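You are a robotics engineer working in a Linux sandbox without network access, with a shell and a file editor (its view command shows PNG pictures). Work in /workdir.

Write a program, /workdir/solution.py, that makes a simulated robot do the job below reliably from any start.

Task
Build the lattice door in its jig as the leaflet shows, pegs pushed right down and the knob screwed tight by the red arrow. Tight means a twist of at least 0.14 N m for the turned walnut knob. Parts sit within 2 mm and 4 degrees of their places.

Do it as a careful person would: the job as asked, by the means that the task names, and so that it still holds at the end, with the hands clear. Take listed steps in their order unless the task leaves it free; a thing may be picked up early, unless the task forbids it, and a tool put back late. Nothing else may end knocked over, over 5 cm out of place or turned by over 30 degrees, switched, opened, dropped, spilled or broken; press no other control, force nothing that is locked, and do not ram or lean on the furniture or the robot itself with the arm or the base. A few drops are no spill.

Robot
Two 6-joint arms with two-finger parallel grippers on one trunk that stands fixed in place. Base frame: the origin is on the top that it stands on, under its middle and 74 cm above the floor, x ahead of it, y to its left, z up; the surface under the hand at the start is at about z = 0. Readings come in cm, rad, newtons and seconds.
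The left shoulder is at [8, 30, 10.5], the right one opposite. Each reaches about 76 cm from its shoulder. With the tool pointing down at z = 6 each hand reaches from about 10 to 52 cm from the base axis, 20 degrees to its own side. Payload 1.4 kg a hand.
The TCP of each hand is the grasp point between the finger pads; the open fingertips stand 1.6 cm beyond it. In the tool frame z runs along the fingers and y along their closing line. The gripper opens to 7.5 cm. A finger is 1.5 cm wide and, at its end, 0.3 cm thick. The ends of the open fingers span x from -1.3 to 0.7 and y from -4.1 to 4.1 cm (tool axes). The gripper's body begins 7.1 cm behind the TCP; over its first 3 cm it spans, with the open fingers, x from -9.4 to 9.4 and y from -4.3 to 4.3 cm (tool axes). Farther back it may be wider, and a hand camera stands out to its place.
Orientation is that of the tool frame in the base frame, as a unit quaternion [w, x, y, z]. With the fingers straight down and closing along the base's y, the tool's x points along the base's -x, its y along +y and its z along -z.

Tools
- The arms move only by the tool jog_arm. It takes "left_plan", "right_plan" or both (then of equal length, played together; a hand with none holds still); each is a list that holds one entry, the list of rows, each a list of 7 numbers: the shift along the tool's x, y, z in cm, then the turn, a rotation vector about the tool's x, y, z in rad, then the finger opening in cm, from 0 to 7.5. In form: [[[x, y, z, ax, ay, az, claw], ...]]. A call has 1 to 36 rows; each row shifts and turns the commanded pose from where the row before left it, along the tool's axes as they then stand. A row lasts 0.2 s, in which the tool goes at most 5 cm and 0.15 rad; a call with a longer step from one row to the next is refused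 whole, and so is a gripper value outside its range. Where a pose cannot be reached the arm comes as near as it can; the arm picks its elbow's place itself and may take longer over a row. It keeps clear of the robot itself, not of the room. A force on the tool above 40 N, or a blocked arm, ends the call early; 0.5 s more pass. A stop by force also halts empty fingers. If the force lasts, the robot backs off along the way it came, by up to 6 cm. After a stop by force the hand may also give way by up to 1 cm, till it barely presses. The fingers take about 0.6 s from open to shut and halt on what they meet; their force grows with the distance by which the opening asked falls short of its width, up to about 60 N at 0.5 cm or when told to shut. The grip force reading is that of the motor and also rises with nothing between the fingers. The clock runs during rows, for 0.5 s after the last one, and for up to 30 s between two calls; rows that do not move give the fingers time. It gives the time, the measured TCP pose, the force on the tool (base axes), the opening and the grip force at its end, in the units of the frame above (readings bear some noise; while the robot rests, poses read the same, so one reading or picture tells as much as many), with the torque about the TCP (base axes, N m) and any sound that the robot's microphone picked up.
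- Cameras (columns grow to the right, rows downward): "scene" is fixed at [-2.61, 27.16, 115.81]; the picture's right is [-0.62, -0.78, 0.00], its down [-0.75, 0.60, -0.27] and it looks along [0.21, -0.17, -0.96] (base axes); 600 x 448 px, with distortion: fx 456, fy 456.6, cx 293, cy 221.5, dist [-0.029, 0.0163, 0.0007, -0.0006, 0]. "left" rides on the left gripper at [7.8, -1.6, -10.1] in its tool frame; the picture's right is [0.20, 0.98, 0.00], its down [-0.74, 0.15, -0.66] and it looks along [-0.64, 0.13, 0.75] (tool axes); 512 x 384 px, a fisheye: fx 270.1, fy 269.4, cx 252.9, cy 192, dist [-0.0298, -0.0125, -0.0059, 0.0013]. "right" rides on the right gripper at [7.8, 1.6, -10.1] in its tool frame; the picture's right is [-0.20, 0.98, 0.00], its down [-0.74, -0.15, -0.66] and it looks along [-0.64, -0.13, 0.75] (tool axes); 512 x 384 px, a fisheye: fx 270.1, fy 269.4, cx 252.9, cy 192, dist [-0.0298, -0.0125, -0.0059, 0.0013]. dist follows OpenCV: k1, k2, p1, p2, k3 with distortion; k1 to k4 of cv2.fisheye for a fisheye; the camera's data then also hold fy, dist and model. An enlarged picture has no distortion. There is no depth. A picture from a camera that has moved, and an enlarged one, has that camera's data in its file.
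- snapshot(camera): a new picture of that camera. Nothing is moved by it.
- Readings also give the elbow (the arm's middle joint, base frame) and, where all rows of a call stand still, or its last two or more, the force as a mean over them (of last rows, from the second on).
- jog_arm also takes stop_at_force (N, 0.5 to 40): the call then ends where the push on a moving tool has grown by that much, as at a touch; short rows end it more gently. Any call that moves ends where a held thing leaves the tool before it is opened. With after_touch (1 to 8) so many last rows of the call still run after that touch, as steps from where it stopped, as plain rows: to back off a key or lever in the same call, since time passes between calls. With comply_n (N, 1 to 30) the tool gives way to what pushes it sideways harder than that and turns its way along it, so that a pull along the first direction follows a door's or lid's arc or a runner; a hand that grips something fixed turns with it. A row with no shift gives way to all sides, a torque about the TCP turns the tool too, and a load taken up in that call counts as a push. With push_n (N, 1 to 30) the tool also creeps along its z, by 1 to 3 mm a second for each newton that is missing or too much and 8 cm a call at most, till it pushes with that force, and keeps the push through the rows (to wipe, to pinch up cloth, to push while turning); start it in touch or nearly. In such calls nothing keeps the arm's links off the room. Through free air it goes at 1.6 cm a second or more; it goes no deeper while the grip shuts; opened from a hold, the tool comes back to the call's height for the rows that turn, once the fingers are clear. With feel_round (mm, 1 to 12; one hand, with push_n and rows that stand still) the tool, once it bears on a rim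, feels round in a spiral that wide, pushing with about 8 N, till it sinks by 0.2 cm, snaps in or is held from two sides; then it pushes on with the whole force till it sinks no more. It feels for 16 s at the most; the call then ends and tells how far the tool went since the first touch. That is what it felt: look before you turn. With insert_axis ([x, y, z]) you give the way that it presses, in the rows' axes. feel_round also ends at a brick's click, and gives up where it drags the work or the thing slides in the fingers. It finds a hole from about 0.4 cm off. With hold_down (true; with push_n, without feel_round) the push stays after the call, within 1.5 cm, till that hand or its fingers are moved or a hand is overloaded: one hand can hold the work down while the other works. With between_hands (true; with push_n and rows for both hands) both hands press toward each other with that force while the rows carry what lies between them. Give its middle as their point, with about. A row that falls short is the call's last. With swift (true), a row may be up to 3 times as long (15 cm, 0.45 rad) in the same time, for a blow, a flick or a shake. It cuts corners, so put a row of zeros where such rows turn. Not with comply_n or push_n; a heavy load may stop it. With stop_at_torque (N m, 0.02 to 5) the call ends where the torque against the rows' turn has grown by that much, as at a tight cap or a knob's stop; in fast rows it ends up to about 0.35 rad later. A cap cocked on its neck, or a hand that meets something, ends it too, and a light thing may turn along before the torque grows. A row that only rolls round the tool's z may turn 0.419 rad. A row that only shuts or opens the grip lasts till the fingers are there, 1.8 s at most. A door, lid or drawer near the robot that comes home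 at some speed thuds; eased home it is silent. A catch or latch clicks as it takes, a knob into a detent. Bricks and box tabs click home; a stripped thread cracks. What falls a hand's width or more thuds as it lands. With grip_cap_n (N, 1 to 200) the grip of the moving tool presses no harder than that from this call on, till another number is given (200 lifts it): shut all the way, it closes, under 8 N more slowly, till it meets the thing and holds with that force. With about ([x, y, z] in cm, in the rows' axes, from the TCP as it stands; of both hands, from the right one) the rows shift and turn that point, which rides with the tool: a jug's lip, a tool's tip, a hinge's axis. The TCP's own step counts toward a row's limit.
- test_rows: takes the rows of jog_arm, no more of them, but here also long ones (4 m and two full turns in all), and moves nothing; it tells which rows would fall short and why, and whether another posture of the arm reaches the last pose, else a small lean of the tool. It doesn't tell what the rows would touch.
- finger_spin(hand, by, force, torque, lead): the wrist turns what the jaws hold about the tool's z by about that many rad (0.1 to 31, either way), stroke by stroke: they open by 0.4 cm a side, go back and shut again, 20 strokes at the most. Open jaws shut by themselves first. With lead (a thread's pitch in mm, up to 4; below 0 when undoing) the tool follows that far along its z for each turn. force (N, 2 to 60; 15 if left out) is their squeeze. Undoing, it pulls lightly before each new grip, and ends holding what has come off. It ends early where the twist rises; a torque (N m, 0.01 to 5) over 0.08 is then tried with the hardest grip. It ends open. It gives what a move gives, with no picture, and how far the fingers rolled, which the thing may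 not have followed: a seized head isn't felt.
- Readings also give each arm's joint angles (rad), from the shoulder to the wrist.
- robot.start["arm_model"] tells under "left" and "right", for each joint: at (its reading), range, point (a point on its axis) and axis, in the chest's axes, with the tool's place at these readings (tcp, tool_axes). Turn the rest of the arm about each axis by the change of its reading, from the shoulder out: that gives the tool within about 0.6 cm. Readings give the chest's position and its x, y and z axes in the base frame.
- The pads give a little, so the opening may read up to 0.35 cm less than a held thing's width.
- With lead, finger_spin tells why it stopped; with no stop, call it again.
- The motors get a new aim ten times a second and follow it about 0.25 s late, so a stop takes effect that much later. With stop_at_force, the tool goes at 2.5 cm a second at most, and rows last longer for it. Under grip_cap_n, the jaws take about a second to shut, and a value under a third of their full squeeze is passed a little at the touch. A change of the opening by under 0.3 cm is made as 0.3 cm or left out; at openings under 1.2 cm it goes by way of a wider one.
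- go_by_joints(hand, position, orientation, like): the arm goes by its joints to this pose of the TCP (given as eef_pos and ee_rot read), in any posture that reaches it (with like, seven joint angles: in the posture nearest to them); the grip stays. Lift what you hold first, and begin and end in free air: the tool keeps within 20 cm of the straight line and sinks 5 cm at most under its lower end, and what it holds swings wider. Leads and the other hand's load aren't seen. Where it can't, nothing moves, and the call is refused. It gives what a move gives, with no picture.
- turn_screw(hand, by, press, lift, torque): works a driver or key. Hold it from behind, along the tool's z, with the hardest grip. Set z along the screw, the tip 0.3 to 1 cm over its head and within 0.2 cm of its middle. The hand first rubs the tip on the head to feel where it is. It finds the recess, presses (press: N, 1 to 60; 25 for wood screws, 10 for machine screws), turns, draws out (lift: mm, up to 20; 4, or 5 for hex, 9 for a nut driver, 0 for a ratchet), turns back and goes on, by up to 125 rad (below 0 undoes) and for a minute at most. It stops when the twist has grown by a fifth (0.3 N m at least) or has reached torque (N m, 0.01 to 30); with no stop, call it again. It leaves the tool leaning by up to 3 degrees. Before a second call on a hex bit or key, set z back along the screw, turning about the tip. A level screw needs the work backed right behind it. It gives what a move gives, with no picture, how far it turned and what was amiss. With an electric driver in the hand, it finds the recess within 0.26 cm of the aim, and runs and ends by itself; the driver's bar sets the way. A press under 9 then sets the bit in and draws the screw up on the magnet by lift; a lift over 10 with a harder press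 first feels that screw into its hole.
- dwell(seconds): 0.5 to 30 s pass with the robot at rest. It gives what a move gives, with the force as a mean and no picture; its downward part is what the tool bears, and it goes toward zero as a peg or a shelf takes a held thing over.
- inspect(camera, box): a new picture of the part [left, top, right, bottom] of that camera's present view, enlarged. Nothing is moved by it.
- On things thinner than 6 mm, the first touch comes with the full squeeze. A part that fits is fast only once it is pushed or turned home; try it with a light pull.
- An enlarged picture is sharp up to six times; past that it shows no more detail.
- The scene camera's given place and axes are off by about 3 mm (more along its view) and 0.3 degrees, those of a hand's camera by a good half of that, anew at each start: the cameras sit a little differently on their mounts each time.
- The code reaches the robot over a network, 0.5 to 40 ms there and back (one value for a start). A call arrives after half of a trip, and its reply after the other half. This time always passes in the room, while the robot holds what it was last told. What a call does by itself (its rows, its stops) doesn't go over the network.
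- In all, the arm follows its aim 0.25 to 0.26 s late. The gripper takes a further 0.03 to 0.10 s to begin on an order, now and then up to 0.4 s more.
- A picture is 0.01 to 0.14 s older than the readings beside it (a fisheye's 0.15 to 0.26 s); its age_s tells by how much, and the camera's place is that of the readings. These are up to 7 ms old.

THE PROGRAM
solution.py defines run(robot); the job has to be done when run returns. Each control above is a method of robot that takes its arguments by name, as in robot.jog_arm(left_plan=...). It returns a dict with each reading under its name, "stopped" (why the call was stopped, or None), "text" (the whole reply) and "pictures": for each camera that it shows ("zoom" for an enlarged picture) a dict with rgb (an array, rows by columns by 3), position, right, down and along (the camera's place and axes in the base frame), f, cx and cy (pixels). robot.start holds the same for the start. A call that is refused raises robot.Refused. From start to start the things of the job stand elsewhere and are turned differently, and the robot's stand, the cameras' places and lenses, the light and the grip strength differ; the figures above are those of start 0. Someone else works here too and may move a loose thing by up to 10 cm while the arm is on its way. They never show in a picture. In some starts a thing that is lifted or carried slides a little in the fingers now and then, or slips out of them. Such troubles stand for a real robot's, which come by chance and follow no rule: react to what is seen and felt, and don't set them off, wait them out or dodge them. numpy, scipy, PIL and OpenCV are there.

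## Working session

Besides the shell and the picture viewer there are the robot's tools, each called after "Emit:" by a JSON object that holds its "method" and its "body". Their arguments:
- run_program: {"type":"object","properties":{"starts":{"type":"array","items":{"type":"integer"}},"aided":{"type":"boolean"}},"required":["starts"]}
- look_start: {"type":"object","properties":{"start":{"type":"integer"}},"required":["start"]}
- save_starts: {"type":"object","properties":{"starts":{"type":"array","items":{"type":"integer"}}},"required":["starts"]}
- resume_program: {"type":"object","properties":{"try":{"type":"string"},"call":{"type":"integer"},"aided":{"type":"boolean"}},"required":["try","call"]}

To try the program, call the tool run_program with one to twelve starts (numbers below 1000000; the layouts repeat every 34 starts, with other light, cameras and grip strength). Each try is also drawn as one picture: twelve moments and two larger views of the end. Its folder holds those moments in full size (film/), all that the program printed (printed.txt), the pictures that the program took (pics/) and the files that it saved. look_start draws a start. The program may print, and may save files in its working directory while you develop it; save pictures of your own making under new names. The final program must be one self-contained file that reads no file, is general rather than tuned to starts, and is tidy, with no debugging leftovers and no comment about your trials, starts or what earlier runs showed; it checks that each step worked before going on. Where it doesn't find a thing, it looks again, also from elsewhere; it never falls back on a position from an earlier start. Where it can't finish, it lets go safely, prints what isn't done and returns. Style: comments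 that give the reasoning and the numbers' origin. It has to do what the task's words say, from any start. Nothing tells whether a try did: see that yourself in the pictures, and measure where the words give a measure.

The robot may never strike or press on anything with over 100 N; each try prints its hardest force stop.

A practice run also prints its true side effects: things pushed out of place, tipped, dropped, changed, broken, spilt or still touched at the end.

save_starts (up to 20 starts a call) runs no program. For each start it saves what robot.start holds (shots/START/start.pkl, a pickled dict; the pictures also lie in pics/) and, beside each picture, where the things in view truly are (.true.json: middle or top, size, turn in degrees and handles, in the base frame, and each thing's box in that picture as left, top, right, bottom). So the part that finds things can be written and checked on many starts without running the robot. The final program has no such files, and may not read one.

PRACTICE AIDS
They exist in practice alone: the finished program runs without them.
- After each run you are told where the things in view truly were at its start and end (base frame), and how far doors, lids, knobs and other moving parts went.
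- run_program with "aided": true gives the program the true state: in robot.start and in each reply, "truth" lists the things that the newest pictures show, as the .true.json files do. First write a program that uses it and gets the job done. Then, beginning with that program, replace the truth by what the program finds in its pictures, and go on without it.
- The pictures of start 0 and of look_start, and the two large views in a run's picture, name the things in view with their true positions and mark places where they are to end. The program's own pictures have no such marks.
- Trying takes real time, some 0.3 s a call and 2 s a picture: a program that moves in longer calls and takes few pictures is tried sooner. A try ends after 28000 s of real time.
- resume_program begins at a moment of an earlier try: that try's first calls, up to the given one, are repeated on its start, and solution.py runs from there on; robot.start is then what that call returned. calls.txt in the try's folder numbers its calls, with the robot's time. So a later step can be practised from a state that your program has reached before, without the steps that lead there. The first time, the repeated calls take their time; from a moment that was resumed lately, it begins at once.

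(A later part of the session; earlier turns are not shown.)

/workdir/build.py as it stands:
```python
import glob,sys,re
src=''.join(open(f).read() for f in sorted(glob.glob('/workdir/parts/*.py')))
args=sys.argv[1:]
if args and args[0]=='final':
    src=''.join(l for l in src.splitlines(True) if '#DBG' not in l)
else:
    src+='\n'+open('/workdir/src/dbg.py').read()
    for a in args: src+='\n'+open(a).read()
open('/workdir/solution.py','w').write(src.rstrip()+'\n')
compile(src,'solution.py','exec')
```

```bash
cd /workdir && cat parts/50_survey.py
```

```text
# ------------------------------------------------------------------------------------------ finding things

class Map:
    """A grid of points over a part of the bench, on which views are laid together."""

    def __init__(self, frame, low, high, cell, height):
        xs, ys = np.arange(low[0], high[0], cell), np.arange(low[1], high[1], cell)
        self.cell, self.shape = cell, (len(xs), len(ys))
        grid = np.stack([*np.meshgrid(xs, ys, indexing="ij"), np.full(self.shape, height)], axis=-1)
        self.points = apply(frame, grid.reshape(-1, 3))

    def blend(self, views, features, bodies=()):
        """features(view, colours) at each point, from the steepest view that sees it, and where any does."""
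        total, best = None, np.full(len(self.points), 0.35)
        for view in views:
            pixels = view.project(self.points)
            steep = unit(view.camera[:3, 3] - self.points)[:, 2]
            seen = np.flatnonzero(view.inside(pixels) & (steep > best))
            seen = seen[~view.hidden(self.points[seen], bodies)]
            values = features(view, view.colours(pixels.reshape(*self.shape, 2)).reshape(-1, 3)[seen])
            total = np.zeros((len(best), values.shape[1]), np.float32) if total is None else total
            total[seen], best[seen] = values, steep[seen]
        return total.reshape(*self.shape, -1), best.reshape(self.shape) > 0.35

    def find_plate(self, views, half, sign):
        """The likeliest pose, up to a half turn, of a rectangle that is warmer (sign 1) or colder (-1) in
        colour than each of its four borders, and by how much."""
        span = COLOURS[PLY, :2] - COLOURS[BLUE, :2]
        warmth, seen = self.blend(views, lambda view, rgb: chroma(rgb)[:, :2] @ span[:, None] / (span @ span))
        warmth, seen = sign * warmth[..., 0] * seen, seen.astype(np.float32)
        size = math.ceil((math.hypot(*half) + 3) / self.cell)
        u, v = np.mgrid[-size:size + 1, -size:size + 1] * self.cell
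        best = (-1.0, None)
        for yaw in np.arange(-math.pi / 2, math.pi / 2 - 0.01, math.pi / 16):
            x, y = u * math.cos(yaw) + v * math.sin(yaw), v * math.cos(yaw) - u * math.sin(yaw)
            along, across = np.abs(x) < half[0], np.abs(y) < half[1]
            masks = [along & across] + [across & (np.abs(x - s * (half[0] + 1.2)) < 1.2) for s in (-1, 1)]
            masks += [along & (np.abs(y - s * (half[1] + 1.2)) < 1.2) for s in (-1, 1)]
            kernels = [(mask / mask.sum()).astype(np.float32) for mask in masks]
            shares = np.array([cv2.filter2D(seen, -1, k, borderType=cv2.BORDER_CONSTANT) for k in kernels])
            means = np.array([cv2.filter2D(warmth, -1, k, borderType=cv2.BORDER_CONSTANT) for k in kernels])
            means /= np.maximum(shares, 0.01)
            merit = np.where(shares.min(axis=0) > 0.35, means[0] - (means[1:].max(axis=0) + means[1:].mean(axis=0)) / 2, -1)
            if merit.max() > best[0]:
                best = (float(merit.max()), pose(self.points[merit.argmax()] * [1, 1, 0], rot(yaw * Z)))
        return best


def sample(view, points):
    """The median colour of those points that show."""
    points = points[view.inside(view.project(points)) & ~view.hidden(points)]
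    return np.median(view.colours(view.project(points)[None])[0], axis=0) if len(points) > 2 else None


def learn_colours(view, jig):
    grid = np.array([(x, y, BOARD) for x in np.arange(-11, 11.1, 0.5) for y in np.arange(-13, 13.1, 0.5)])
    x, y = np.abs(grid[:, :2]).T
    colours = [sample(view, apply(jig, grid[mask])) for mask in ((x > 7.8) & (y < 7.5) | (y > 10.2) & (x < 5),
                                                                 (x < 6) & (y < 8.5))]
    if all(colour is not None for colour in colours):
        view.palette.learn(*colours)


def spot_jig(view):
    """The jig's pose as this view has it, if it shows: a cold panel on warm plywood, and the red arrow."""
    eye = view.camera[:3, 3]
    contrast, jig = Map(np.eye(4), eye - 55, eye + 55, 0.6, 1.4).find_plate([view], (6.9, 9.4), -1)
    if contrast < 0.4:
        return None
    learn_colours(view, jig)
    fit = match([view], [(JIG, jig)], jig, [0.8, 0.8, 0.8, 0.04, 0.04, 0.08])
    log("spot %.2f %.2f" % (contrast, fit.score), deg(untwist(fit.motion @ jig)))  #DBG
    dump("spot", view, fit)  #DBG
    if fit.score < 0.18:
        return None
    ends = [fit.motion @ jig @ turned(k * math.pi * Z) for k in (0, 1)]
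    colours = [sample(view, apply(end, [(-11.5 + 0.2 * a, 0.2 * b, BOARD) for a, b in CORNERS])) for end in ends]
    red = [0.5 if colour is None else (chroma(colour) - view.palette.offset)[0] for colour in colours]
    return ends[int(np.argmax(red))] if abs(red[0] - red[1]) > 0.2 else None


def level(where):
    return pose(where[:3, 3] * [1, 1, 0], rot(heading(where[:3, 0]) * Z))


def find_jig(bench):
    """Each hand in turn looks ahead and then ever farther inward. Returns the arm that saw the jig."""
    for inward, arm in itertools.product((0, 0.45, -0.4, 0.9), bench.arms):
        bench.park(bench.other(arm))
        arm.swing(bench.route(arm, FOLDED - arm.side * inward * np.eye(6)[0], bench.room(arm)))
        jig = spot_jig(bench.view(arm))
        if jig is not None:
            bench.jig = level(jig)
            return arm
    raise Trouble("the jig is not to be seen")


def calibrate(bench, arm, landmarks, count):
    """Look at the landmarks from postures that are as unlike as can be, which shows the joints' errors."""
    choices = [c for _, where in landmarks for distance in (21, 27, 35) for c in bench.vantages(arm, where[:3, 3], distance)]
    been, good = [arm.q], 0
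    for _ in range(2 * count):
        choices.sort(key=lambda c: -min(np.abs(c[1] - q) @ [2, 1, 1, 1, 1, 0.7] for q in been) + 3 * c[0][2, 2])
        if good == count or not bench.go_to_one(arm, choices):
            break
        been.append(arm.q)
        before = arm.tool  #DBG
        fit = arm.locate([bench.view(arm)], landmarks)
        log("cal", arm.name, fit and "%.2f %d" % (fit.score, fit.support), deg(untwist(inv(before) @ arm.tool)))  #DBG
        good += fit is not None
    if good < 3:
        raise Trouble(f"the {arm.name} camera does not make out the jig")


def set_up(bench, arm):
    """Teach an arm its camera's colours and mount, and its own errors."""
    for distance in (30, 36, 42, 26):
        if bench.go_to_one(arm, bench.vantages(arm, bench.jig[:3, 3], distance)):
            jig = spot_jig(bench.view(arm))
            if jig is not None:
                arm.errors[18:20] += bench.jig[:2, 3] - jig[:2, 3]
                break
    else:
        raise Trouble(f"the {arm.name} camera does not find the jig")
    arm.find_mount()
    view = bench.view(arm)
    if arm.locate([view], [(JIG, bench.jig)]):
        learn_colours(view, bench.jig)
    calibrate(bench, arm, [(JIG, bench.jig)], 5)


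def scan(bench, targets, distance=28):
    """A wide view of each target, taken by the nearer hand."""
    views = []
    for arm in bench.arms:
        for target in targets:
            if arm is min(bench.arms, key=lambda a: np.linalg.norm(a.foot - target)):
                if bench.go_to_one(arm, bench.vantages(arm, target, distance) + bench.vantages(arm, target, distance + 8)):
                    views.append(bench.view(arm))
    return views


def survey_targets(bench):
    xs, ys = (-21, 0, 21), np.linspace(BENCH_Y[0] + 12, BENCH_Y[1] - 12, 6)
    return [apply(bench.jig, (x, y, 0)) for k, y in enumerate(ys) for x in xs[::(-1) ** k]]


def bench_map(bench, cell, middle=(0, 0, 0), radius=200):
    """A map of the bench's top within a square about a point."""
    middle, (low, high) = apply(inv(bench.jig), middle)[:2], np.transpose([BENCH_X, BENCH_Y])
    return Map(bench.jig, np.clip(middle - radius, low, high - 5), np.clip(middle + radius, low + 5, high), cell, 0.6)


def best_views(views, points, bodies=()):
    """The views in order of how fully, how steeply and from how near they show these points."""
    def merit(view):
        shown = view.inside(view.project(points), 4) & ~view.hidden(points, bodies)
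        sight = view.camera[:3, 3] - points.mean(axis=0)
        return shown.mean() ** 3 * unit(sight)[2] / np.linalg.norm(sight)
    return sorted(views, key=merit, reverse=True)


def find_tray(bench, views):
    chart = bench_map(bench, 0.6)
    for view in views:
        view.blockers.append((JIG, bench.jig, 0.3))
    _, tray = chart.find_plate(views, TRAY.high[:2], 1)
    for view in views:
        view.blockers.pop()
    if tray is not None:
        view = best_views(views, apply(tray, [(a * 11, b * 13, 1) for a, b in CORNERS] + [Z]))[0]
        ends = [tray @ turned(k * math.pi * Z) for k in (0, 1)]
        fits = [match([view], [(TRAY, end)], end, [0.6, 0.6, 0.1, 0.005, 0.005, 0.06]) for end in ends]
        fit, end = max(zip(fits, ends), key=lambda pair: pair[0].score)
        log("tray", [round(f.score, 2) for f in fits], deg(untwist(inv(bench.jig) @ fit.motion @ end)))  #DBG
        if fit.score > 0.15:
            bench.tray = level(fit.motion @ end)


def find_leaflet(bench, views):
    """The leaflet is the one large pale patch. Its foot is the straight stretch of the patch's near edge."""
    chart = bench_map(bench, 0.4)
    chart.points[:, 2] = 0
    pale, _ = chart.blend(views, lambda view, rgb: view.palette.shares(rgb)[:, [WHITE, MAPLE]].sum(axis=1, keepdims=True))
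    patch = cv2.morphologyEx((cv2.blur(pale[..., 0], (3, 3)) > 0.6).astype(np.uint8), cv2.MORPH_OPEN, np.ones((5, 5)))
    patch[:int(-BENCH_X[0] / chart.cell)] = 0
    columns = np.flatnonzero(patch.any(axis=0))
    edge = chart.points.reshape(*chart.shape, 3)[patch.argmax(axis=0)[columns], columns]
    foot = edge[:0]
    for a, b in zip(edge, edge[40:]):
        on_line = edge[np.abs(np.cross(edge - a, unit(b - a))[:, 2]) < 0.5]
        foot = max(foot, on_line, key=len)
    if len(foot) * chart.cell > 25:
        # It is an A3 sheet that leans back by 30 degrees; the box also takes in the fold behind it.
        middle, axes = (foot[0] + foot[-1]) / 2, rot((heading(foot[-1] - foot[0]) - math.pi / 2) * Z)
        half = max(21.5, np.linalg.norm(foot[-1] - foot[0]) / 2, 43 - np.linalg.norm(foot[-1] - foot[0]) / 2)
        bench.leaflet = (pose(middle, axes @ rot(0.52 * Y)) @ pose((7.7, 0, 15)), (8, half, 16))
        log("leaflet", apply(inv(bench.jig), middle), half)  #DBG


def strongest_strip(points, width):
    """Among scattered points, the straight unbroken strip of this width that holds the most. Returns its
    middle, heading and length, and which points are in it."""
    angles = np.arange(120) * math.pi / 120
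    across = (points[:, :2] - points[:, :2].mean(axis=0)) @ np.array([-np.sin(angles), np.cos(angles)])
    bins = np.round((across - across.min()) / 0.1).astype(int)
    counts = np.array([np.bincount(column, minlength=bins.max() + 1) for column in bins.T], np.float32)
    counts = cv2.blur(cv2.blur(counts, (int(width / 0.1) | 1, 1), borderType=cv2.BORDER_CONSTANT), (5, 1))
    angle, offset = np.unravel_index(counts.argmax(), counts.shape)
    inside = np.abs(bins[:, angle] - offset) * 0.1 <= width / 2 + 0.1
    along = points @ [math.cos(angles[angle]), math.sin(angles[angle]), 0]
    ordered = np.sort(along[inside])
    run = max(np.split(ordered, np.flatnonzero(np.diff(ordered) > 1.5) + 1), key=len)
    inside &= (along >= run[0]) & (along <= run[-1])
    middle = points[inside].mean(axis=0)
    middle += ((run[0] + run[-1]) / 2 - along[inside].mean()) * rot(angles[angle] * Z)[:, 0]
    return middle, angles[angle], run[-1] - run[0] + 0.2, inside


def rest_on(ground, middle, yaw, kind, rest, overhang=0.3):
    """The pose of a part that lies in one of its rests along a heading over a point. Like any straight thing,
    it bears on the highest line between two points of the ground to either side of its middle."""
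    corners, axes = np.vstack([apply(rest, block.corners) for block in kind.shape.blocks]), rot(yaw * Z)
    half = max(corners[:, 0].max() - overhang, 0.1)
    spots = np.linspace(-half, half, 2 * math.ceil(half / 0.4) + 2)
    heights = ground.heights(middle + np.outer(spots, axes[:, 0]))
    near, far = np.split(np.array([spots, heights]), 2, axis=1)
    slopes = (far[1] - near[1][:, None]) / (far[0] - near[0][:, None])
    levels = near[1][:, None] - slopes * near[0][:, None] - 1e-3 * np.abs(slopes)
    slope = slopes.flat[levels.argmax()] * (not kind.round)
    return pose((*middle[:2], levels.max() - corners[:, 2].min()), axes @ rot(-math.atan(slope) * Y)) @ rest


def resting(ground, middle, yaw, kind, rest):
    """The poses that such a part may have: its ends may or may not reach a step, and a peg may be in a hole."""
    where, other = (rest_on(ground, middle, yaw, kind, rest, overhang) for overhang in (0.2, 1.3))
    if kind is PEG and abs(rest[2, 2]) > 0.9 and where[2, 3] > 3:
        return [where, shifted(where, -1.0 * Z)]
    return [where, other] if gap(where, other)[0] > 0.1 else [where]


def guesses(ground, material, middle, yaw, length):
    """The kinds of part, with poses, that might show as this strip."""
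    for kind in KINDS:
        for rest in kind.rests if kind.material == material else ():
            half = np.abs(rest[:3, :3]) @ kind.half
            # A part may show shorter where it is hidden, and longer by its height in a slanting view.
            spare = 2 * half[0] - length
            if -1.5 - 1.5 * half[2] < spare < 1.5 + 0.9 * half[0]:
                for shift in (0,) if abs(spare) < 1 else (-spare / 2, 0, spare / 2):
                    for where in resting(ground, middle + shift * rot(yaw * Z)[:, 0], yaw, kind, rest):
                        yield kind, where


def seated(ground, kind, where, eye):
    """A single view tells depth badly: move a fitted pose along the line of sight till it rests on the ground.
    Returns that pose, if it is near, and how far the part's ends had to go."""
    frame, sight = axis_frame(kind, where), where[:3, 3] - eye
    rest = max(kind.rests, key=lambda r: (r[2, 2] * where[2, 2] + (frame @ r)[0, 2] * where[0, 2] + (frame @ r)[1, 2] * where[1, 2])
               if kind.round else np.sum((kind.twins @ inv(where) @ frame @ r)[:, range(3), range(3)], axis=1).max())
    options = []
    for option in resting(ground, where[:3, 3], heading(frame[:3, 0]), kind, rest):
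        option = shifted(option, sight * [1, 1, 0] * (option[2, 3] - where[2, 3]) / sight[2])
        option = min(option @ kind.twins, key=lambda twin: gap(twin, where)[1])
        distance, angle = gap(option, where)
        options.append((distance + np.abs((option - where)[2, :3]) @ kind.half * 0.7, option))
    distance, option = min(options, key=lambda pair: pair[0])
    return (option if distance < 0.8 else where), distance


def axis_frame(kind, where):
    """A level frame at a part's middle, with its x along the part."""
    axis = where[:3, 2] if kind.round else where[:3, 0]
    return pose(where[:3, 3], rot(heading(axis) * Z))


def filling(view, shape, where, others):
    """The pixels that a shape covers, one in four of them, with the material that it shows at each."""
    labels = np.full(view.rgb.shape[:2], OTHER, np.uint8)
    for block in shape.blocks:
        corners = apply(where, block.corners)
        hull = cv2.convexHull(np.round(8 * view.project(corners)).astype(np.int32))
        cv2.fillConvexPoly(labels, hull, block.material, shift=3)
    rows, columns = 2 * np.argwhere(labels[::2, ::2] != OTHER).T
    pixels = np.column_stack([columns, rows])
    seen = ~view.hidden(view.on_level(pixels, where[2, 3] + 0.2), others)
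    return view.rgb[rows[seen], columns[seen]], labels[rows[seen], columns[seen]]


def weigh(view, kind, where, doubt, others):
    """Fit a part to a view. Returns the evidence for it and its pose. The evidence, in pixels along the part,
    is that of the edges that agree and of the inside that has the right colour, less what fails to show."""
    fit = match([view], [(kind.shape, where)], axis_frame(kind, where), doubt, others)
    where = fit.motion @ where
    colours, labels = filling(view, kind.shape, where, others)
    if not fit.traces or len(labels) < 8:
        return -1.0, where, fit
    trace, own = fit.traces[0], np.sum(view.palette.shares(colours) * KIN[labels], axis=1).mean()
    outline = trace.outline * trace.length
    edges = (trace.agreed - np.where(trace.outline, 0.22, 0.06)) @ trace.length
    fit.own = own, edges / (outline.sum() + 30)  #DBG
    if own < 0.45 or edges < 0.08 * (outline.sum() + 30):
        return -1.0, where, fit
    # Where a whole stretch of the part shows no outline on either side, the part is not there.
    stretch = ((apply(inv(where), trace.points)[:, 0] + 15) / 1.5).astype(int)
    lengths = np.bincount(stretch, outline)
    missing = lengths @ (np.bincount(stretch, outline * trace.agreed) < 0.15 * lengths)
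    return edges - 2 * missing + (own - 0.7) * outline.sum(), where, fit


def has_stud(view, stile):
    """Whether brass shows where the stud of an upright stile would stand."""
    points = np.array(list(itertools.product(*[np.linspace(-0.7, 0.7, 15)] * 2, [1.2])))
    shares = view.palette.shares(view.colours(view.project(apply(stile, points))[None]))[0]
    return np.mean(shares[:, BRASS] > 0.6) > 0.06


Strip = collections.namedtuple("Strip", "material middle yaw length")


def axis_points(strip, beyond=0.0):
    return strip.middle + np.outer(np.linspace(-1, 1, 9) * (strip.length / 2 + beyond), rot(strip.yaw * Z)[:, 0])


def find_strips(bench, views, middle=(0, 0, 0), radius=200):
    """Strips of the parts' colours that these views show, apart from the parts that are known."""
    chart = bench_map(bench, 0.2 if radius > 8 else 0.1, middle, radius)
    chart.points[:, 2] += Room(bench.fixtures(combs=False)).heights(chart.points)
    known = [(thing.kind.shape, thing.pose, 0.35) for thing in [*bench.placed.values(), *bench.loose]]
    if bench.leaflet:
        known.append((Shape([box(*np.outer(bench.leaflet[1], (-1, 1)), WHITE)], spacing=50), bench.leaflet[0], 0.3))
    shares, _ = chart.blend(views, lambda view, rgb: view.palette.shares(rgb)[:, [CHERRY, MAPLE, WALNUT]], known)
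    cherry, maple, walnut = (cv2.blur(shares[..., k], (3, 3)) for k in range(3))
    # Walnut that stands on wood shines as red as cherry, but cherry parts are all broad.
    broad = cv2.morphologyEx((cherry > 0.5).astype(np.uint8), cv2.MORPH_OPEN, np.ones((int(1.2 / chart.cell),) * 2))
    slim = (cherry + walnut > 0.5) & (cv2.dilate(broad, np.ones((int(1.8 / chart.cell),) * 2)) == 0)
    for material, mask, width, least in ((CHERRY, broad > 0, 2.8, 8), (MAPLE, maple > 0.5, 0.8, 1.5), (WALNUT, slim, 0.9, 0.35)):
        count, labels = cv2.connectedComponents(cv2.dilate(mask.astype(np.uint8), np.ones((5, 5))))
        for label in range(1, count):
            points = chart.points[(mask & (labels == label)).ravel()]
            while len(points):
                *strip, inside = strongest_strip(points, width)
                if inside.sum() * chart.cell ** 2 < least:
                    break
                yield Strip(material, *strip)
                local = (points - strip[0]) @ rot(strip[1] * Z)
                points = points[(np.abs(local[:, 0]) > strip[2] / 2 + 0.6) | (np.abs(local[:, 1]) > width / 2 + 0.6)]


def covers(thing, point):
    return np.all(np.abs(apply(inv(thing.pose), point)) < thing.kind.half + 0.7)


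def overlap(a, b):
    one, other = carried(a.pose, a.kind.spheres), carried(b.pose, b.kind.spheres)
    return np.mean(np.min(cdist(one[:, :3], other[:, :3]) - one[:, 3:] - other[:, 3], axis=1) < 0.3) > 0.3


def examine(bench, seed):
    """Look at a strip from half a radian to either side, where notches show as gaps and a standing peg differs
    from a lying one, and add the parts that it is made of."""
    arm = min(bench.arms, key=lambda a: np.linalg.norm(a.foot - seed.middle))
    ends, views = axis_points(seed, 2.5), []
    for slant in (-0.55, 0.55):
        side = rot(seed.yaw * Z) @ rot(slant * X) @ Z
        if any(bench.go_to_one(arm, bench.vantages(arm, ends, distance + 0.3 * seed.length, side)) for distance in (17, 23, 30)):
            views.append(bench.view(arm, np.vstack([ends + 2.5 * way for way in (X, Y, -X, -Y, Z)])))
            views[-1].seed = seed  #DBG
    for thing in make_out(bench, views, seed):
        if not thing.kind.round:
            arm.locate(views[-1:], [(thing.kind.shape, thing.pose)], bench.bodies(-0.25), looseness(arm, thing, 0.3))


def looseness(arm, thing, doubt):
    """The covariance of a loose part's pose in a tool's frame: if it lies level, its height is known."""
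    slanted = np.abs(thing.pose[2, :3]).max() < 0.9998
    return spread(inv(arm.tool) @ axis_frame(thing.kind, thing.pose),
                  [doubt, doubt, *([0.15, 0.1, 0.03] if slanted else [0.03, 0.004, 0.004]), doubt / max(thing.kind.half[0], 2)])


def make_out(bench, views, seed):
    """Each guess that fits one view is tried in the other; those that fit both and rest on the ground win."""
    ground, others, found = Room(bench.fixtures(combs=False)), bench.bodies(-0.25), []
    for view, other in zip(views, views[::-1]):
        for strip in find_strips(bench, [view], seed.middle, seed.length / 2 + 5):
            if strip.material != seed.material or cdist(axis_points(strip), axis_points(seed)).min() > 2:
                continue
            doubt = [0.5, 0.35, 0.2, 0.1, 0.02 + 0.1 / strip.length, 0.02 + 0.2 / strip.length]
            tried = [(*weigh(view, kind, where, doubt, others)[:2], kind) for kind, where in guesses(ground, *strip)]
            for evidence, where, kind in sorted(tried, key=lambda entry: -entry[0])[:4]:
                if evidence > 0:
                    more, second, fit = weigh(other, kind, where, [0.25] * 3 + [0.05, 0.02, 0.02], others)
                    rest, afloat = seated(ground, kind, blend(where, second, 0.5), (view.camera + other.camera)[:3, 3] / 2)
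                    unseen = other.hidden(apply(where, kind.spheres[:, :3]), others).mean() > 0.6
                    if more > 0 or unseen:
                        doubtful = (gap(where, second)[0] / 1.2) ** 2 + min(afloat / 1.6, 0.7) ** 2
                        found.append(((evidence + max(more, 0)) * math.exp(-doubtful), Thing(kind, rest)))
                        found[-1][1].dbg = other, fit, (int(evidence), int(more), round(gap(where, second)[0], 1), round(afloat, 1))  #DBG
    found.sort(key=lambda entry: -entry[0])
    log("id", seed.middle, [(t.kind.name[:5], face(t), int(e), t.dbg[2]) for e, t in found[:5]])  #DBG
    things = []
    for _, thing in found:
        if not any(overlap(thing, known) or overlap(known, thing) for known in bench.loose + things):
            if thing.kind in (STUDDED, PLAIN) and thing.pose[2, 2] > 0.9:
                thing.kind = STUDDED if any(has_stud(view, thing.pose) for view in views) else PLAIN
            things.append(thing)
            dump("id", *thing.dbg[:2]); del thing.dbg  #DBG
    bench.loose += things
    return things


def examine_all(bench, seeds):
    """Examine the seeds hand by hand, the nearest one next, but for those that a found part explains."""
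    seeds, last = list(seeds), bench.arms[0].tool[:3, 3]
    while seeds:
        seed = seeds.pop(int(np.argmin([np.linalg.norm(s.middle - last) + 100 * (s.middle[1] > 0) for s in seeds])))
        if not any(thing.kind.material == seed.material and covers(thing, seed.middle) for thing in bench.loose):
            examine(bench, seed)
            last = seed.middle
```

```bash
cd /workdir && cat parts/60_handling.py src/dbg.py src/dv.py src/e5.py src/e8.py src/t19.py
```

```text
# ------------------------------------------------------------------------------- taking and putting down

HOVER = 4.0  # height over a grip from which a hand takes its last look and comes down
SPARES = (2.0, 1.0)  # by how much the fingers open wider than a part: amply, or else narrowly


def stance(arm, room, kind, where, grip, spare):
    """The tool's pose in which this arm has that grip on a part at this pose, with room to open; or None."""
    tools, options = where @ kind.twins @ grip.tool, []
    for tool in tools[tools[:, 2, 2] < -0.58]:
        q = arm.reach(tool, 0.12)
        if q is not None and arm.reach(shifted(tool, HOVER * Z)) is not None:
            options.append((0.2 * abs(q[5]) - min(slack(q), 0.5), tool, q))
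    for _, tool, q in sorted(options, key=lambda option: option[0]):
        if all(room.clearance(arm.spheres(q, grip.width + share * spare, False)) > -0.05 for share in (1.3, 0.6, 0)):
            return tool
    return None


def close_ups(bench, arm, kind, where):
    """A view of the part as far as it lies ahead of the fingers, and for a long part a nearer one too."""
    points = carried(inv(arm.tool) @ where, kind.spheres)[:, :3]
    views = []
    for far in (30, 5)[:1 + (kind.half[0] > 5)]:
        ahead = points[(points[:, 0] > min(-2.5, points[:, 0].max() - 3)) & (points[:, 0] < max(far, points[:, 0].min() + 4))]
        views.append(bench.view(arm, np.vstack([apply(arm.tool, ahead + 2 * way) for way in (X, Y, -X, -Y)])))
    return views


def sight(bench, arm, thing, doubt):
    """Fit a loose part anew. It still rests on the same ground, so it tells the hand's height too."""
    views = close_ups(bench, arm, thing.kind, thing.pose)
    before = arm.tool  #DBG
    fit = arm.locate(views, [(thing.kind.shape, thing.pose)], bench.bodies(-0.25), looseness(arm, thing, doubt))
    dump("sight", views[0], fit)  #DBG
    if fit is None:
        raise Trouble(f"the {thing.kind.name} is not where it was")
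    log("  sight %.2f %d" % (fit.score, fit.support), deg(untwist(inv(thing.pose) @ fit.motion @ thing.pose)), "arm", (arm.tool - before)[:3, 3])  #DBG
    thing.pose = fit.motion @ thing.pose


def squared(kind, hold):
    """A hold as the shut pads leave it: the part midway between them, and square to them."""
    axes = hold[:3, :3]
    if kind.round:
        now, then = axes[:, 2], unit(axes[:, 2] * [1, 0, 1])
    else:
        now = axes[:, np.abs(axes[1]).argmax()]
        then = np.sign(now[1]) * Y
    square = pose(1.1 * Z, rot(np.cross(now, then))) @ pose(-1.1 * Z) @ hold
    return shifted(square, -square[1, 3] * Y)


def measure_hold(bench, arm, views=None, doubt=1.0):
    """Fit the held part. It may have slid or tipped between the pads, but hardly in any other way."""
    kind, tool = arm.load, arm.tool
    views = views or close_ups(bench, arm, kind, tool @ arm.hold)
    fit = match(views, [(kind.shape, tool @ arm.hold)], tool @ pose(1.1 * Z),
                np.multiply([0.15, 0.04, 0.12, 0.012, 0.04, 0.012], doubt))
    for view in views: dump("hold", view, fit)  #DBG
    hold = inv(tool) @ fit.motion @ tool @ arm.hold
    log("  hold %.2f %d" % (fit.score, fit.support), deg(untwist(pose(-1.1 * Z) @ hold @ inv(arm.hold) @ pose(1.1 * Z))), "sd", fit.covariance is not None and deg(np.sqrt(np.diag(fit.covariance))))  #DBG
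    if fit.score < 0.15:
        return False
    arm.hold = hold
    return True


def take(bench, arm, thing, grip, spare):
    """Pick a loose part up, and learn how it sits in the fingers."""
    kind = thing.kind
    tool = stance(arm, bench.room(arm, thing), kind, thing.pose, grip, spare)
    arm.opening = grip.width + spare
    bench.travel(arm, shifted(tool, HOVER * Z))
    grasp = inv(thing.pose) @ tool
    sight(bench, arm, thing, 0.4)
    arm.follow(shifted(thing.pose @ grasp, 1.6 * Z))
    sight(bench, arm, thing, 0.1)
    arm.follow(shifted(thing.pose @ grasp, 0.25 * Z), 0.6)
    arm.settle(thing.pose @ grasp)
    log("  grasp miss", deg(untwist(inv(thing.pose @ grasp) @ arm.tool)), "sag", (arm.aim - arm.read)[:3, 3], arm.reply[arm.name + "_wrist_force"])  #DBG
    hold = squared(kind, inv(arm.tool) @ thing.pose)
    arm.play(opening=0, rest=2)
    log("  width", arm.width, grip.width, arm.reply[arm.name + "_finger_force"])  #DBG
    bench.loose.remove(thing)
    arm.load, arm.hold = kind, hold
    arm.move(shifted(arm.tool, (HOVER + 0.5) * Z))
    measure_hold(bench, arm)


def let_go(arm, spare=1.0):
    """Open the fingers and draw them out upward. Returns the part as it was left."""
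    thing = Thing(arm.load, arm.tool @ arm.hold)
    arm.play(opening=arm.width + spare + 0.1, rest=2)
    arm.load = arm.hold = None
    arm.move(shifted(arm.tool, (HOVER + 0.5) * Z))
    return thing


import pickle, time
from PIL import Image
np.set_printoptions(precision=3,suppress=True,linewidth=200)
def draw(view,traces=(),k=1,gain=1.3):
    im=cv2.resize(np.clip(view.rgb*float(gain),0,255).astype(np.uint8),None,fx=k,fy=k,interpolation=cv2.INTER_CUBIC)
    for t in traces:
        if t.view is not view: continue
        ag=getattr(t,'agreed',np.ones(len(t.pixels)))
        for p,a in zip(t.pixels,ag):
            cv2.circle(im,tuple(int(round(x)) for x in ((p+.5)*k-.5)*16),16,(0,255,0) if a>.3 else (255,255,0) if a>.1 else (255,0,0),-1,cv2.LINE_AA,4)
    return im
_n=[0]
def dump(tag,view,*fits):
    _n[0]+=1
    Image.fromarray(draw(view,[t for f in fits if f for t in f.traces])).save('d%04d_%s.jpg'%(_n[0],tag),quality=88)
def deg(six): return np.r_[six[:3],np.degrees(six[3:])]

VIEWS=[]
def keep_view(arm,view):
    view.arm=arm.name;view.number=len(VIEWS);view.q=arm.q;view.width=arm.width;VIEWS.append(view)
def pack(v):
    return dict(rgb=v.rgb,f=v.f,cx=v.centre[0],cy=v.centre[1],camera=v.camera,pal=(v.palette.offset,v.palette.gain,v.palette.doubt),balls=v.balls,
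      blockers=[(1 if s is FINGERS[1] else -1 if s is FINGERS[-1] else 0,w,m) for s,w,m in v.blockers if s in (FINGERS[1],FINGERS[-1],PALM)],arm=v.arm,q=v.q,width=v.width,seed=tuple(getattr(v,'seed',())))
def unpack(d):
    p=Palette();p.offset,p.gain,p.doubt=d['pal']
    v=View(d,d['camera'],p,[(FINGERS[k] if k else PALM,w,m) for k,w,m in d['blockers']]);v.balls=d['balls'];v.arm=d['arm'];v.q=d['q'];v.width=d['width'];v.seed=d.get('seed');return v
def save(name,**k): pickle.dump(k,open(name,'wb'))
_log=[None]
def log(*a):
    if _log[0] is None: _log[0]=open('log.txt','w');_log.append(time.time())
    print('%4d'%(time.time()-_log[1]),*a,file=_log[0],flush=True)

class Counted:
    def __init__(s,robot,n=0): s.r=robot;s.n=n;s.start=robot.start;s.Refused=robot.Refused
    def __getattr__(s,k):
        f=getattr(s.r,k)
        def g(**a):
            s.n+=1;return f(**a)
        return g
def _ids(robot):
    o={'robot':robot,'Bench':Bench,'Arm':Arm,'Thing':Thing,'Palette':Palette}
    for i,k in enumerate(KINDS): o['k%d'%i]=k
    for i,k in enumerate(s for st in STEPS for s in st): o['s%d'%i]=k
    return o
def checkpoint(bench,tag):
    robot=bench.arms[0].robot;ids={id(v):k for k,v in _ids(robot).items()}
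    class P(pickle.Pickler):
        def persistent_id(s,o): return ids.get(id(o))
    for a in bench.arms: a.reply={k:v for k,v in a.reply.items() if k!='pictures'}
    with open('cp_%d.pkl'%robot.n,'wb') as f: P(f).dump(bench)
    log('CHECKPOINT',robot.n,tag)
def restore(robot,path):
    ids=_ids(robot)
    class U(pickle.Unpickler):
        def persistent_load(s,k): return ids[k]
    if robot is not None: robot.n=int(path.split('_')[-1][:-4])
    return U(open(path,'rb')).load()
def face(t):
    up=t.pose[2,:3];k=np.abs(up).argmax();return ('+' if up[k]>0 else '-')+'xyz'[k]
def inventory(bench):
    log([sum(t.kind is k for t in bench.loose) for k in KINDS],' '.join('%s%s(%.0f,%.0f,%.1f)'%(t.kind.name[:3],face(t),*t.place) for t in bench.loose))
# dev helpers
import glob, pickle, json, time, sys, os
from PIL import Image
def _load_parts(upto=99):
    for f in sorted(glob.glob('/workdir/parts/*.py')):
        if int(os.path.basename(f)[:2])<=upto: exec(compile(open(f).read(),f,'exec'),globals())
_load_parts(globals().get('UPTO',99))
exec(open('/workdir/src/dbg.py').read())
def dump(*a): pass
def campose(p):
    M=np.array([p['right'],p['down'],p['along']]).T; u,s,v=np.linalg.svd(M); return pose(p['position'],u@v)
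def loadpic(f):
    c=json.load(open(f[:-4]+'.json'));c={k:(np.array(v) if isinstance(v,list) else v) for k,v in c.items()}
    c['rgb']=np.array(Image.open(f).convert('RGB'));return c
def grid(ims,cols,out='/workdir/tmp/a.png',scale=1):
    if scale!=1: ims=[cv2.resize(i,None,fx=scale,fy=scale,interpolation=cv2.INTER_AREA) for i in ims]
    h=max(i.shape[0] for i in ims);w=max(i.shape[1] for i in ims);rows=(len(ims)+cols-1)//cols
    o=np.zeros((h*rows,w*cols,3),np.uint8)
    for j,i in enumerate(ims): o[j//cols*h:j//cols*h+i.shape[0],j%cols*w:j%cols*w+i.shape[1]]=i
    Image.fromarray(o).save(out)
def load(f):
    d=pickle.load(open(f,'rb'))
    if 'views' in d: d['views']=[unpack(v) for v in d['views']]
    return d
from scipy.spatial import cKDTree
def refine(fn,d,groups,sd,iters=4,verbose=True,doubt=(.1,.1,.1,.005,.005,.005)):
    """fn(d)-> list of shapes; groups: list of dict(views,bodies=[(shape index,pose)],frame,others). Poses are updated in place."""
    d=np.array(d,float);d0=d.copy();sd=np.broadcast_to(sd,d.shape).astype(float);n=len(d)
    for it in range(iters):
        S=fn(d);dP=[np.zeros((len(s.rows),3,n)) for s in S]
        for k in range(n):
            if sd[k]==0: continue
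            e=d.copy();e[k]+=2e-4
            for s,t,o in zip(S,fn(e),dP):
                dist,i=cKDTree(t.rows[:,:3]).query(s.rows[:,:3]);v=(t.rows[i,:3]-s.rows[:,:3])/2e-4
                v[dist>2e-3]=0;o[:,:,k]=v
        A=np.diag(1/np.maximum(sd,1e-6)**2);b=A@(d0-d);sc=[];rs=[]
        for g in groups:
            f=match(g['views'],[(S[i],T) for i,T in g['bodies']],g['frame'],g.get('doubt',doubt),g.get('others',()))
            g['fit']=f
            if not f.traces: continue
            g['bodies']=[(i,f.motion@T) for i,T in g['bodies']];sc.append(f.score)
            Js,ws,ms=[],[],[]
            F=f.motion@g['frame'];g['frame']=F
            for t in f.traces:
                D=np.zeros((len(t.row),n))
                for j,(i,T) in enumerate(g['bodies']):
                    m=t.body==j;push=t.slide[m,:3]@F[:3,:3].T@T[:3,:3]
                    D[m]=np.einsum('ij,ijk->ik',push,dP[i][t.row[m]])
                Js.append(np.hstack([t.slide,D]));ws.append(t.weight*np.maximum(t.agreed,.5*t.response.max(1)/(1+t.miss**2)));ms.append(t.miss)
            J=np.vstack(Js);w=np.concatenate(ws)/.16;m=np.concatenate(ms);rs.append(np.sqrt(np.sum(w*m*m)/np.sum(w)))
            H=J.T@(w[:,None]*J);gr=J.T@(w*m);H[:6,:6]+=np.diag(1/np.square(g.get('doubt',doubt)))*.1
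            K=H[6:,:6]@np.linalg.inv(H[:6,:6]);A+=H[6:,6:]-K@H[:6,6:];b+=gr[6:]-K@gr[:6]
        d=d+np.linalg.solve(A,b)
        if verbose: print(it,'score %.3f rms %.2f'%(np.mean(sc),np.mean(rs)),d)
    print('sd',np.sqrt(np.diag(np.linalg.inv(A))))
    return d
def log(*a): print(*a)
def run(robot):
    robot=Counted(robot)
    bench=Bench(robot)
    first=find_jig(bench)
    for arm in (first,bench.other(first)): set_up(bench,arm)
    views=scan(bench,survey_targets(bench))
    find_tray(bench,views);find_leaflet(bench,views)
    seeds=list(find_strips(bench,views));log(len(seeds),'seeds')
    examine_all(bench,seeds)
    inventory(bench)
    for arm in bench.arms: bench.park(arm)
    checkpoint(bench,'surveyed')
    save('scan.pkl',views=[pack(v) for v in VIEWS],scan=[v.number for v in views],jig=bench.jig,tray=bench.tray,leaflet=bench.leaflet)
def run(robot):
    robot=Counted(robot)
    bench=Bench(robot)
    first=find_jig(bench)
    for arm in (first,bench.other(first)): set_up(bench,arm)
    views=scan(bench,survey_targets(bench))
    find_tray(bench,views);find_leaflet(bench,views)
    seeds=list(find_strips(bench,views));log(len(seeds),'seeds')
    examine_all(bench,seeds)
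    inventory(bench)
    for arm in bench.arms: bench.park(arm)
    checkpoint(bench,'surveyed')
    # touch the panel
    for arm in bench.arms:
        spot=apply(bench.jig,(-3,5*arm.side,1.59))
        tool=pose(spot+1.6*Z,rot(-0.6*arm.side*Z)@DOWN)
        if arm.reach(tool) is None: continue
        arm.opening=0
        bench.travel(arm,shifted(tool,3*Z))
        for h in (3,0.8):
            arm.follow(shifted(tool,h*Z))
            b=arm.tool;f=arm.locate([bench.view(arm)],bench.bodies(0)[:1] and [(JIG,bench.jig)]);log('loc',f and f.score,(arm.tool-b)[:3,3])
        for h in np.r_[np.arange(0.6,-1.3,-0.2),np.arange(-1,0.7,0.4)]:
            arm.move(shifted(tool,h*Z))
            log('%.1f'%h,(arm.tool-tool)[:3,3],deg(untwist(inv(tool)@arm.tool))[3:],arm.reply[arm.name+'_wrist_force'])
        arm.move(shifted(tool,5*Z));arm.opening=7.5
    for kind in (STUDDED,LONG,BRACE,PEG,KNOB):
        for thing in [t for t in bench.loose if t.kind is kind]:
            arm=min(bench.arms,key=lambda a:np.linalg.norm(a.foot-thing.place));bench.park(bench.other(arm));room=bench.room(arm,thing)
            grip=next((g for g in kind.grips if stance(arm,room,kind,thing.pose,g,2.0) is not None),None)
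            if grip is None: continue
            log(kind.name,arm.name,thing.place,grip.cost)
            take(bench,arm,thing,grip,2.0)
            measure_hold(bench,arm)
            arm.follow(shifted(thing.pose,-0.15*Z)@inv(arm.hold),0.6)
            log('put',deg(untwist(inv(thing.pose)@arm.tool@arm.hold)))
            t=let_go(arm);t.pose=thing.pose;bench.loose.append(t);sight(bench,arm,t,0.2)
            break
exec(open('/workdir/src/dv.py').read())
NAME={'studded cherry stile':STUDDED,'plain cherry stile':PLAIN,'cherry door rail':RAIL,'long lattice bar':LONG,'short lattice bar':SHORT,'pointed walnut brace':BRACE,'walnut peg':PEG}
def truth(s):
    T={}
    for f in sorted(glob.glob(f'/workdir/shots/{s%34}/**/*.true.json',recursive=True)):
        for t in json.load(open(f))['things']: T[tuple(t['centre'])]=t
    return list(T.values())
def compare(loose,s):
    T=truth(s);A=np.array([t.place for t in loose]);B=np.array([t['centre'] for t in T]);M=np.eye(4)
    for lim in (4,2,1,.7):
        D=cdist(apply(M,A)[:,:2],B[:,:2]);i=D.argmin(0);ok=D.min(0)<lim;a,b=A[i[ok]]*[1,1,0],B[ok]*[1,1,0]
        z=np.vdot((a-a.mean(0))@[1,1j,0],(b-b.mean(0))@[1,1j,0]);R=rot(np.angle(z)*Z);M=pose(b.mean(0)-R@a.mean(0),R)
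    D=cdist(apply(M,A)[:,:2],B[:,:2]);out=[];used=set();errs=[]
    for j,t in enumerate(T):
        i=D[:,j].argmin();k=NAME[t['name']]
        if D[i,j]>3: out.append('MISS %s%s'%(k.name,t['centre']));continue
        used.add(i);m=loose[i];up=m.pose[2,:3];f=face(m)
        want='z' if t['tilt']<45 or t['tilt']>135 else 'xy'
        e=apply(M,m.place)-B[j]+(.4*Z if k is STUDDED else 0);errs.append(e)
        dy=math.degrees(wrap(heading((M@m.pose)[:3,0])-math.radians(t['yaw'])))
        if m.kind is not k or f[1] not in want or (f=='-z' and k not in(BRACE,PEG)) or np.abs(e).max()>.45 or (k.half[1]==1.3 and abs(dy)>20 and 0):
            out.append('%s%s tilt%d as %s%s e%s'%(k.name,t['centre'],t['tilt'],m.kind.name,f,np.round(e,1)))
    out+=['+%s%s%s'%(m.kind.name[:4],face(m),np.round(m.place,1)) for i,m in enumerate(loose) if i not in used]
    print(s,[sum(t.kind is k for t in loose) for k in KINDS],'rms',np.sqrt(np.mean(np.square(errs),0)),'\n     '+'\n     '.join(out))
if __name__=='__main__':
    redo=sys.argv[1]=='redo';LOG=open("tmp/id.log","w");log=lambda *a:print(*a,file=LOG)
    for r in sys.argv[2:]:
        s=int(r.split('start')[1].strip('/'));b=restore(None,sorted(glob.glob(r+'/cp_*'))[0])
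        if redo:
            d=load(r+'/scan.pkl');b.loose=[];ims=[]
            def dump(tag,view,fit): ims.append(draw(view,fit.traces))
            for key,vs in itertools.groupby([v for v in d['views'] if v.seed],key=lambda v:tuple(v.seed[1])):
                vs=list(vs);v=vs[0]
                if not make_out(b,vs,Strip(*v.seed)):
                    im=draw(v);[cv2.circle(im,tuple(p.astype(int).tolist()),3,(255,0,255),1) for p in v.project(axis_points(Strip(*v.seed)))];ims.append(im)
            grid(ims,6,'tmp/id%d.png'%s,.5)
        compare(b.loose,s)
```

```bash
cd /workdir && python3 build.py src/e5.py
```

```text
(no output)
```

Emit:
{"method": "run_program", "body": {"starts": [0,1,2,7], "aided": true}}

```text
start 0: the program ran to its end; ended at 338 s after 158 calls; force stops 0; side effects: none; picture: runs/019_start0/film.png
truly, at the start (base frame, cm): studded cherry stile middle [29.1, 36.9, 1.2], turned 4.0 degrees; cherry door rail middle [26.5, 51.0, 0.8], turned -175.0 degrees; plain cherry stile middle [36.3, 42.4, 0.8], turned -180.0 degrees; cherry door rail middle [26.8, 62.9, 0.8], turned -19.0 degrees; long lattice bar middle [49.7, 3.9, 0.6], turned -101.0 degrees; long lattice bar middle [33.5, -5.5, 1.5], turned 0.0 degrees; short lattice bar middle [33.5, -8.5, 1.5], turned 0.0 degrees; short lattice bar middle [14.1, -26.5, 0.6], turned 97.0 degrees; short lattice bar middle [33.5, -14.5, 1.5], turned 0.0 degrees; pointed walnut brace middle [45.6, -33.4, 0.6], turned -42.0 degrees; walnut peg middle [27.8, -22.0, 2.3], turned 179.0 degrees; pointed walnut brace middle [60.0, -17.2, 0.6], turned -79.0 degrees; walnut peg middle [27.7, -37.5, 1.4], turned -71.0 degrees; pointed walnut brace middle [46.6, -17.0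, 0.2], turned 117.0 degrees; walnut peg middle [39.1, -26.5, 2.3], turned -90.0 degrees; pointed walnut brace middle [20.6, -34.0, 0.6], turned -42.0 degrees
truly, at the end (base frame, cm): studded cherry stile middle [29.1, 36.9, 1.2], turned 4.0 degrees; cherry door rail middle [26.6, 51.3, 0.8], turned -174.0 degrees; plain cherry stile middle [42.6, 48.1, 0.8], turned 177.0 degrees; cherry door rail middle [26.8, 62.9, 0.8], turned -19.0 degrees; long lattice bar middle [49.7, 3.9, 0.6], turned -101.0 degrees; long lattice bar middle [33.5, -5.5, 1.5], turned 0.0 degrees; short lattice bar middle [33.5, -8.5, 1.5], turned 0.0 degrees; short lattice bar middle [14.1, -26.5, 0.6], turned 97.0 degrees; short lattice bar middle [33.5, -14.5, 1.5], turned 0.0 degrees; pointed walnut brace middle [45.6, -33.4, 0.6], turned -42.0 degrees; walnut peg middle [27.8, -22.0, 2.3], turned 179.0 degrees; pointed walnut brace middle [60.0, -17.2, 0.6], turned -79.0 degrees; walnut peg middle [27.7, -37.5, 1.4], turned -71.0 degrees; pointed walnut brace middle [46.6, -17.0, 0.2], turned 117.0 degrees; walnut peg middle [39.1, -26.5, 2.3], turned -90.0 degrees; pointed walnut brace middle [20.6, -34.0, 0.6], turned -42.0 degrees

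start 1: the program ran to its end; ended at 359 s after 162 calls; force stops 0; side effects: none; picture: runs/019_start1/film.png
truly, at the start (base frame, cm): studded cherry stile middle [33.9, 31.1, 1.2], turned -1.0 degrees; cherry door rail middle [35.8, 44.0, 0.8], turned 176.0 degrees; plain cherry stile middle [34.1, 36.9, 0.8], turned -7.0 degrees; cherry door rail middle [22.6, 57.8, 0.8], turned 65.0 degrees; long lattice bar middle [58.0, -19.5, 0.6], turned -112.0 degrees; long lattice bar middle [14.1, -3.2, 0.6], turned -62.0 degrees; short lattice bar middle [30.2, -39.7, 1.1], turned -82.0 degrees; short lattice bar middle [33.5, -16.5, 1.5], turned 0.0 degrees; short lattice bar middle [44.2, -15.2, 1.5], turned 84.0 degrees; pointed walnut brace middle [29.3, -13.6, 1.5], turned -180.0 degrees; walnut peg middle [33.1, -26.9, 2.3], turned -8.0 degrees; pointed walnut brace middle [28.3, -27.3, 1.5], turned 0.0 degrees; walnut peg middle [35.8, -31.5, 2.3], turned -90.0 degrees; pointed walnut brace middle [35.0, -21.3, 1.5], turned 178.0 degrees; walnut peg middle [50.9, -36.1, 1.4], turned -74.0 degrees; pointed walnut brace middle [18.8, -41.4, 0.6], turned 144.0 degrees
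truly, at the end (base frame, cm): studded cherry stile middle [33.9, 31.1, 1.2], turned -1.0 degrees; cherry door rail middle [35.8, 44.0, 0.8], turned 176.0 degrees; plain cherry stile middle [34.1, 36.9, 0.8], turned -7.0 degrees; cherry door rail middle [22.6, 57.8, 0.8], turned 65.0 degrees; long lattice bar middle [58.0, -19.5, 0.6], turned -112.0 degrees; long lattice bar middle [14.1, -3.2, 0.6], turned -62.0 degrees; short lattice bar middle [30.2, -39.7, 1.1], turned -82.0 degrees; short lattice bar middle [33.5, -16.5, 1.5], turned 0.0 degrees; short lattice bar middle [44.2, -15.2, 1.5], turned 84.0 degrees; pointed walnut brace middle [29.3, -13.6, 1.5], turned -180.0 degrees; walnut peg middle [33.1, -26.9, 2.3], turned -8.0 degrees; pointed walnut brace middle [28.3, -27.3, 1.5], turned 0.0 degrees; walnut peg middle [35.8, -31.5, 2.3], turned -90.0 degrees; pointed walnut brace middle [35.0, -21.3, 1.5], turned 178.0 degrees; walnut peg middle [50.9, -36.1, 1.4], turned -74.0 degrees; pointed walnut brace middle [18.8, -41.4, 0.6], turned 144.0 degrees

start 2: the program ran to its end; ended at 343 s after 151 calls; force stops 0; side effects: none; picture: runs/019_start2/film.png
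truly, at the start (base frame, cm): studded cherry stile middle [26.9, 41.5, 1.2], turned -4.0 degrees; cherry door rail middle [30.6, 53.1, 0.8], turned 180.0 degrees; plain cherry stile middle [33.8, 48.1, 0.8], turned -1.0 degrees; cherry door rail middle [29.8, 69.8, 0.8], turned -137.0 degrees; long lattice bar middle [49.1, -21.8, 0.6], turned 75.0 degrees; long lattice bar middle [33.5, -0.5, 1.5], turned 0.0 degrees; short lattice bar middle [33.5, -3.5, 1.5], turned 0.0 degrees; short lattice bar middle [31.2, -10.3, 1.5], turned -169.0 degrees; short lattice bar middle [12.0, 13.3, 0.6], turned 178.0 degrees; pointed walnut brace middle [33.7, -16.6, 1.5], turned 52.0 degrees; walnut peg middle [23.0, -20.1, 2.3], turned 28.0 degrees; pointed walnut brace middle [32.8, -26.7, 0.6], turned -173.0 degrees; walnut peg middle [35.8, -21.5, 2.3], turned -90.0 degrees; pointed walnut brace middle [55.4, -5.3, 0.6], turned -132.0 degrees; walnut peg middle [28.6, -29.6, 1.4], turned -136.0 degrees; pointed walnut brace middle [20.2, -5.4, 1.1], turned -1.0 degrees
truly, at the end (base frame, cm): studded cherry stile middle [26.9, 41.5, 1.2], turned -4.0 degrees; cherry door rail middle [30.6, 53.1, 0.8], turned 180.0 degrees; plain cherry stile middle [33.8, 48.1, 0.8], turned -1.0 degrees; cherry door rail middle [29.8, 69.8, 0.8], turned -137.0 degrees; long lattice bar middle [49.1, -21.8, 0.6], turned 75.0 degrees; long lattice bar middle [33.5, -0.5, 1.5], turned 0.0 degrees; short lattice bar middle [33.5, -3.5, 1.5], turned 0.0 degrees; short lattice bar middle [31.2, -10.3, 1.5], turned -169.0 degrees; short lattice bar middle [12.0, 13.3, 0.6], turned 178.0 degrees; pointed walnut brace middle [33.7, -16.6, 1.5], turned 52.0 degrees; walnut peg middle [23.0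, -20.1, 2.3], turned 28.0 degrees; pointed walnut brace middle [32.8, -26.7, 0.6], turned -173.0 degrees; pointed walnut brace middle [55.4, -5.3, 0.6], turned -132.0 degrees; walnut peg middle [28.6, -29.6, 1.4], turned -136.0 degrees; pointed walnut brace middle [20.2, -5.4, 1.1], turned -1.0 degrees; walnut peg middle [39.3, -29.6, 1.4], turned 72.0 degrees

start 7: the program crashed; ended at 31 s after 22 calls; force stops 0; side effects: none; picture: runs/019_start7/film.png
truly, at the start (base frame, cm): studded cherry stile middle [33.9, 31.0, 1.2], turned 0.0 degrees; cherry door rail middle [33.7, 43.2, 0.8], turned -176.0 degrees; plain cherry stile middle [33.4, 38.2, 0.8], turned 0.0 degrees; cherry door rail middle [22.4, 55.3, 0.8], turned 45.0 degrees; long lattice bar middle [35.4, -6.6, 1.5], turned 0.0 degrees; long lattice bar middle [35.4, -9.6, 1.5], turned 0.0 degrees; short lattice bar middle [10.5, -10.5, 0.6], turned -111.0 degrees; short lattice bar middle [47.2, -15.9, 1.4], turned 176.0 degrees; short lattice bar middle [51.3, -18.6, 1.2], turned -1.0 degrees; pointed walnut brace middle [30.2, -42.6, 0.6], turned -72.0 degrees; walnut peg middle [34.5, -30.6, 2.3], turned -90.0 degrees; pointed walnut brace middle [14.2, 2.6, 0.6], turned 164.0 degrees; walnut peg middle [37.8, -30.6, 2.3], turned -90.0 degrees; pointed walnut brace middle [22.1, -32.9, 1.1], turned 25.0 degrees; walnut peg middle [41.1, -30.6, 2.3], turned -90.0 degrees; pointed walnut brace middle [19.1, -39.0, 0.6], turned 119.0 degrees
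truly, at the end (base frame, cm): studded cherry stile middle [33.9, 31.0, 1.2], turned 0.0 degrees; cherry door rail middle [33.7, 43.2, 0.8], turned -176.0 degrees; plain cherry stile middle [33.4, 38.2, 0.8], turned 0.0 degrees; cherry door rail middle [22.4, 55.3, 0.8], turned 45.0 degrees; long lattice bar middle [35.4, -6.6, 1.5], turned 0.0 degrees; long lattice bar middle [35.4, -9.6, 1.5], turned 0.0 degrees; short lattice bar middle [10.5, -10.5, 0.6], turned -111.0 degrees; short lattice bar middle [47.2, -15.9, 1.4], turned 176.0 degrees; short lattice bar middle [51.3, -18.6, 1.2], turned -1.0 degrees; pointed walnut brace middle [30.2, -42.6, 0.6], turned -72.0 degrees; walnut peg middle [34.5, -30.6, 2.3], turned -90.0 degrees; pointed walnut brace middle [14.2, 2.6, 0.6], turned 164.0 degrees; walnut peg middle [37.8, -30.6, 2.3], turned -90.0 degrees; pointed walnut brace middle [22.1, -32.9, 1.1], turned 25.0 degrees; walnut peg middle [41.1, -30.6, 2.3], turned -90.0 degrees; pointed walnut brace middle [19.1, -39.0, 0.6], turned 119.0 degrees
Traceback (most recent call last):
  File "solution.py", line 1668, in run
    first=find_jig(bench)
  File "solution.py", line 1176, in find_jig
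    raise Trouble("the jig is not to be seen")
<run_path>.Trouble: the jig is not to be seen
```

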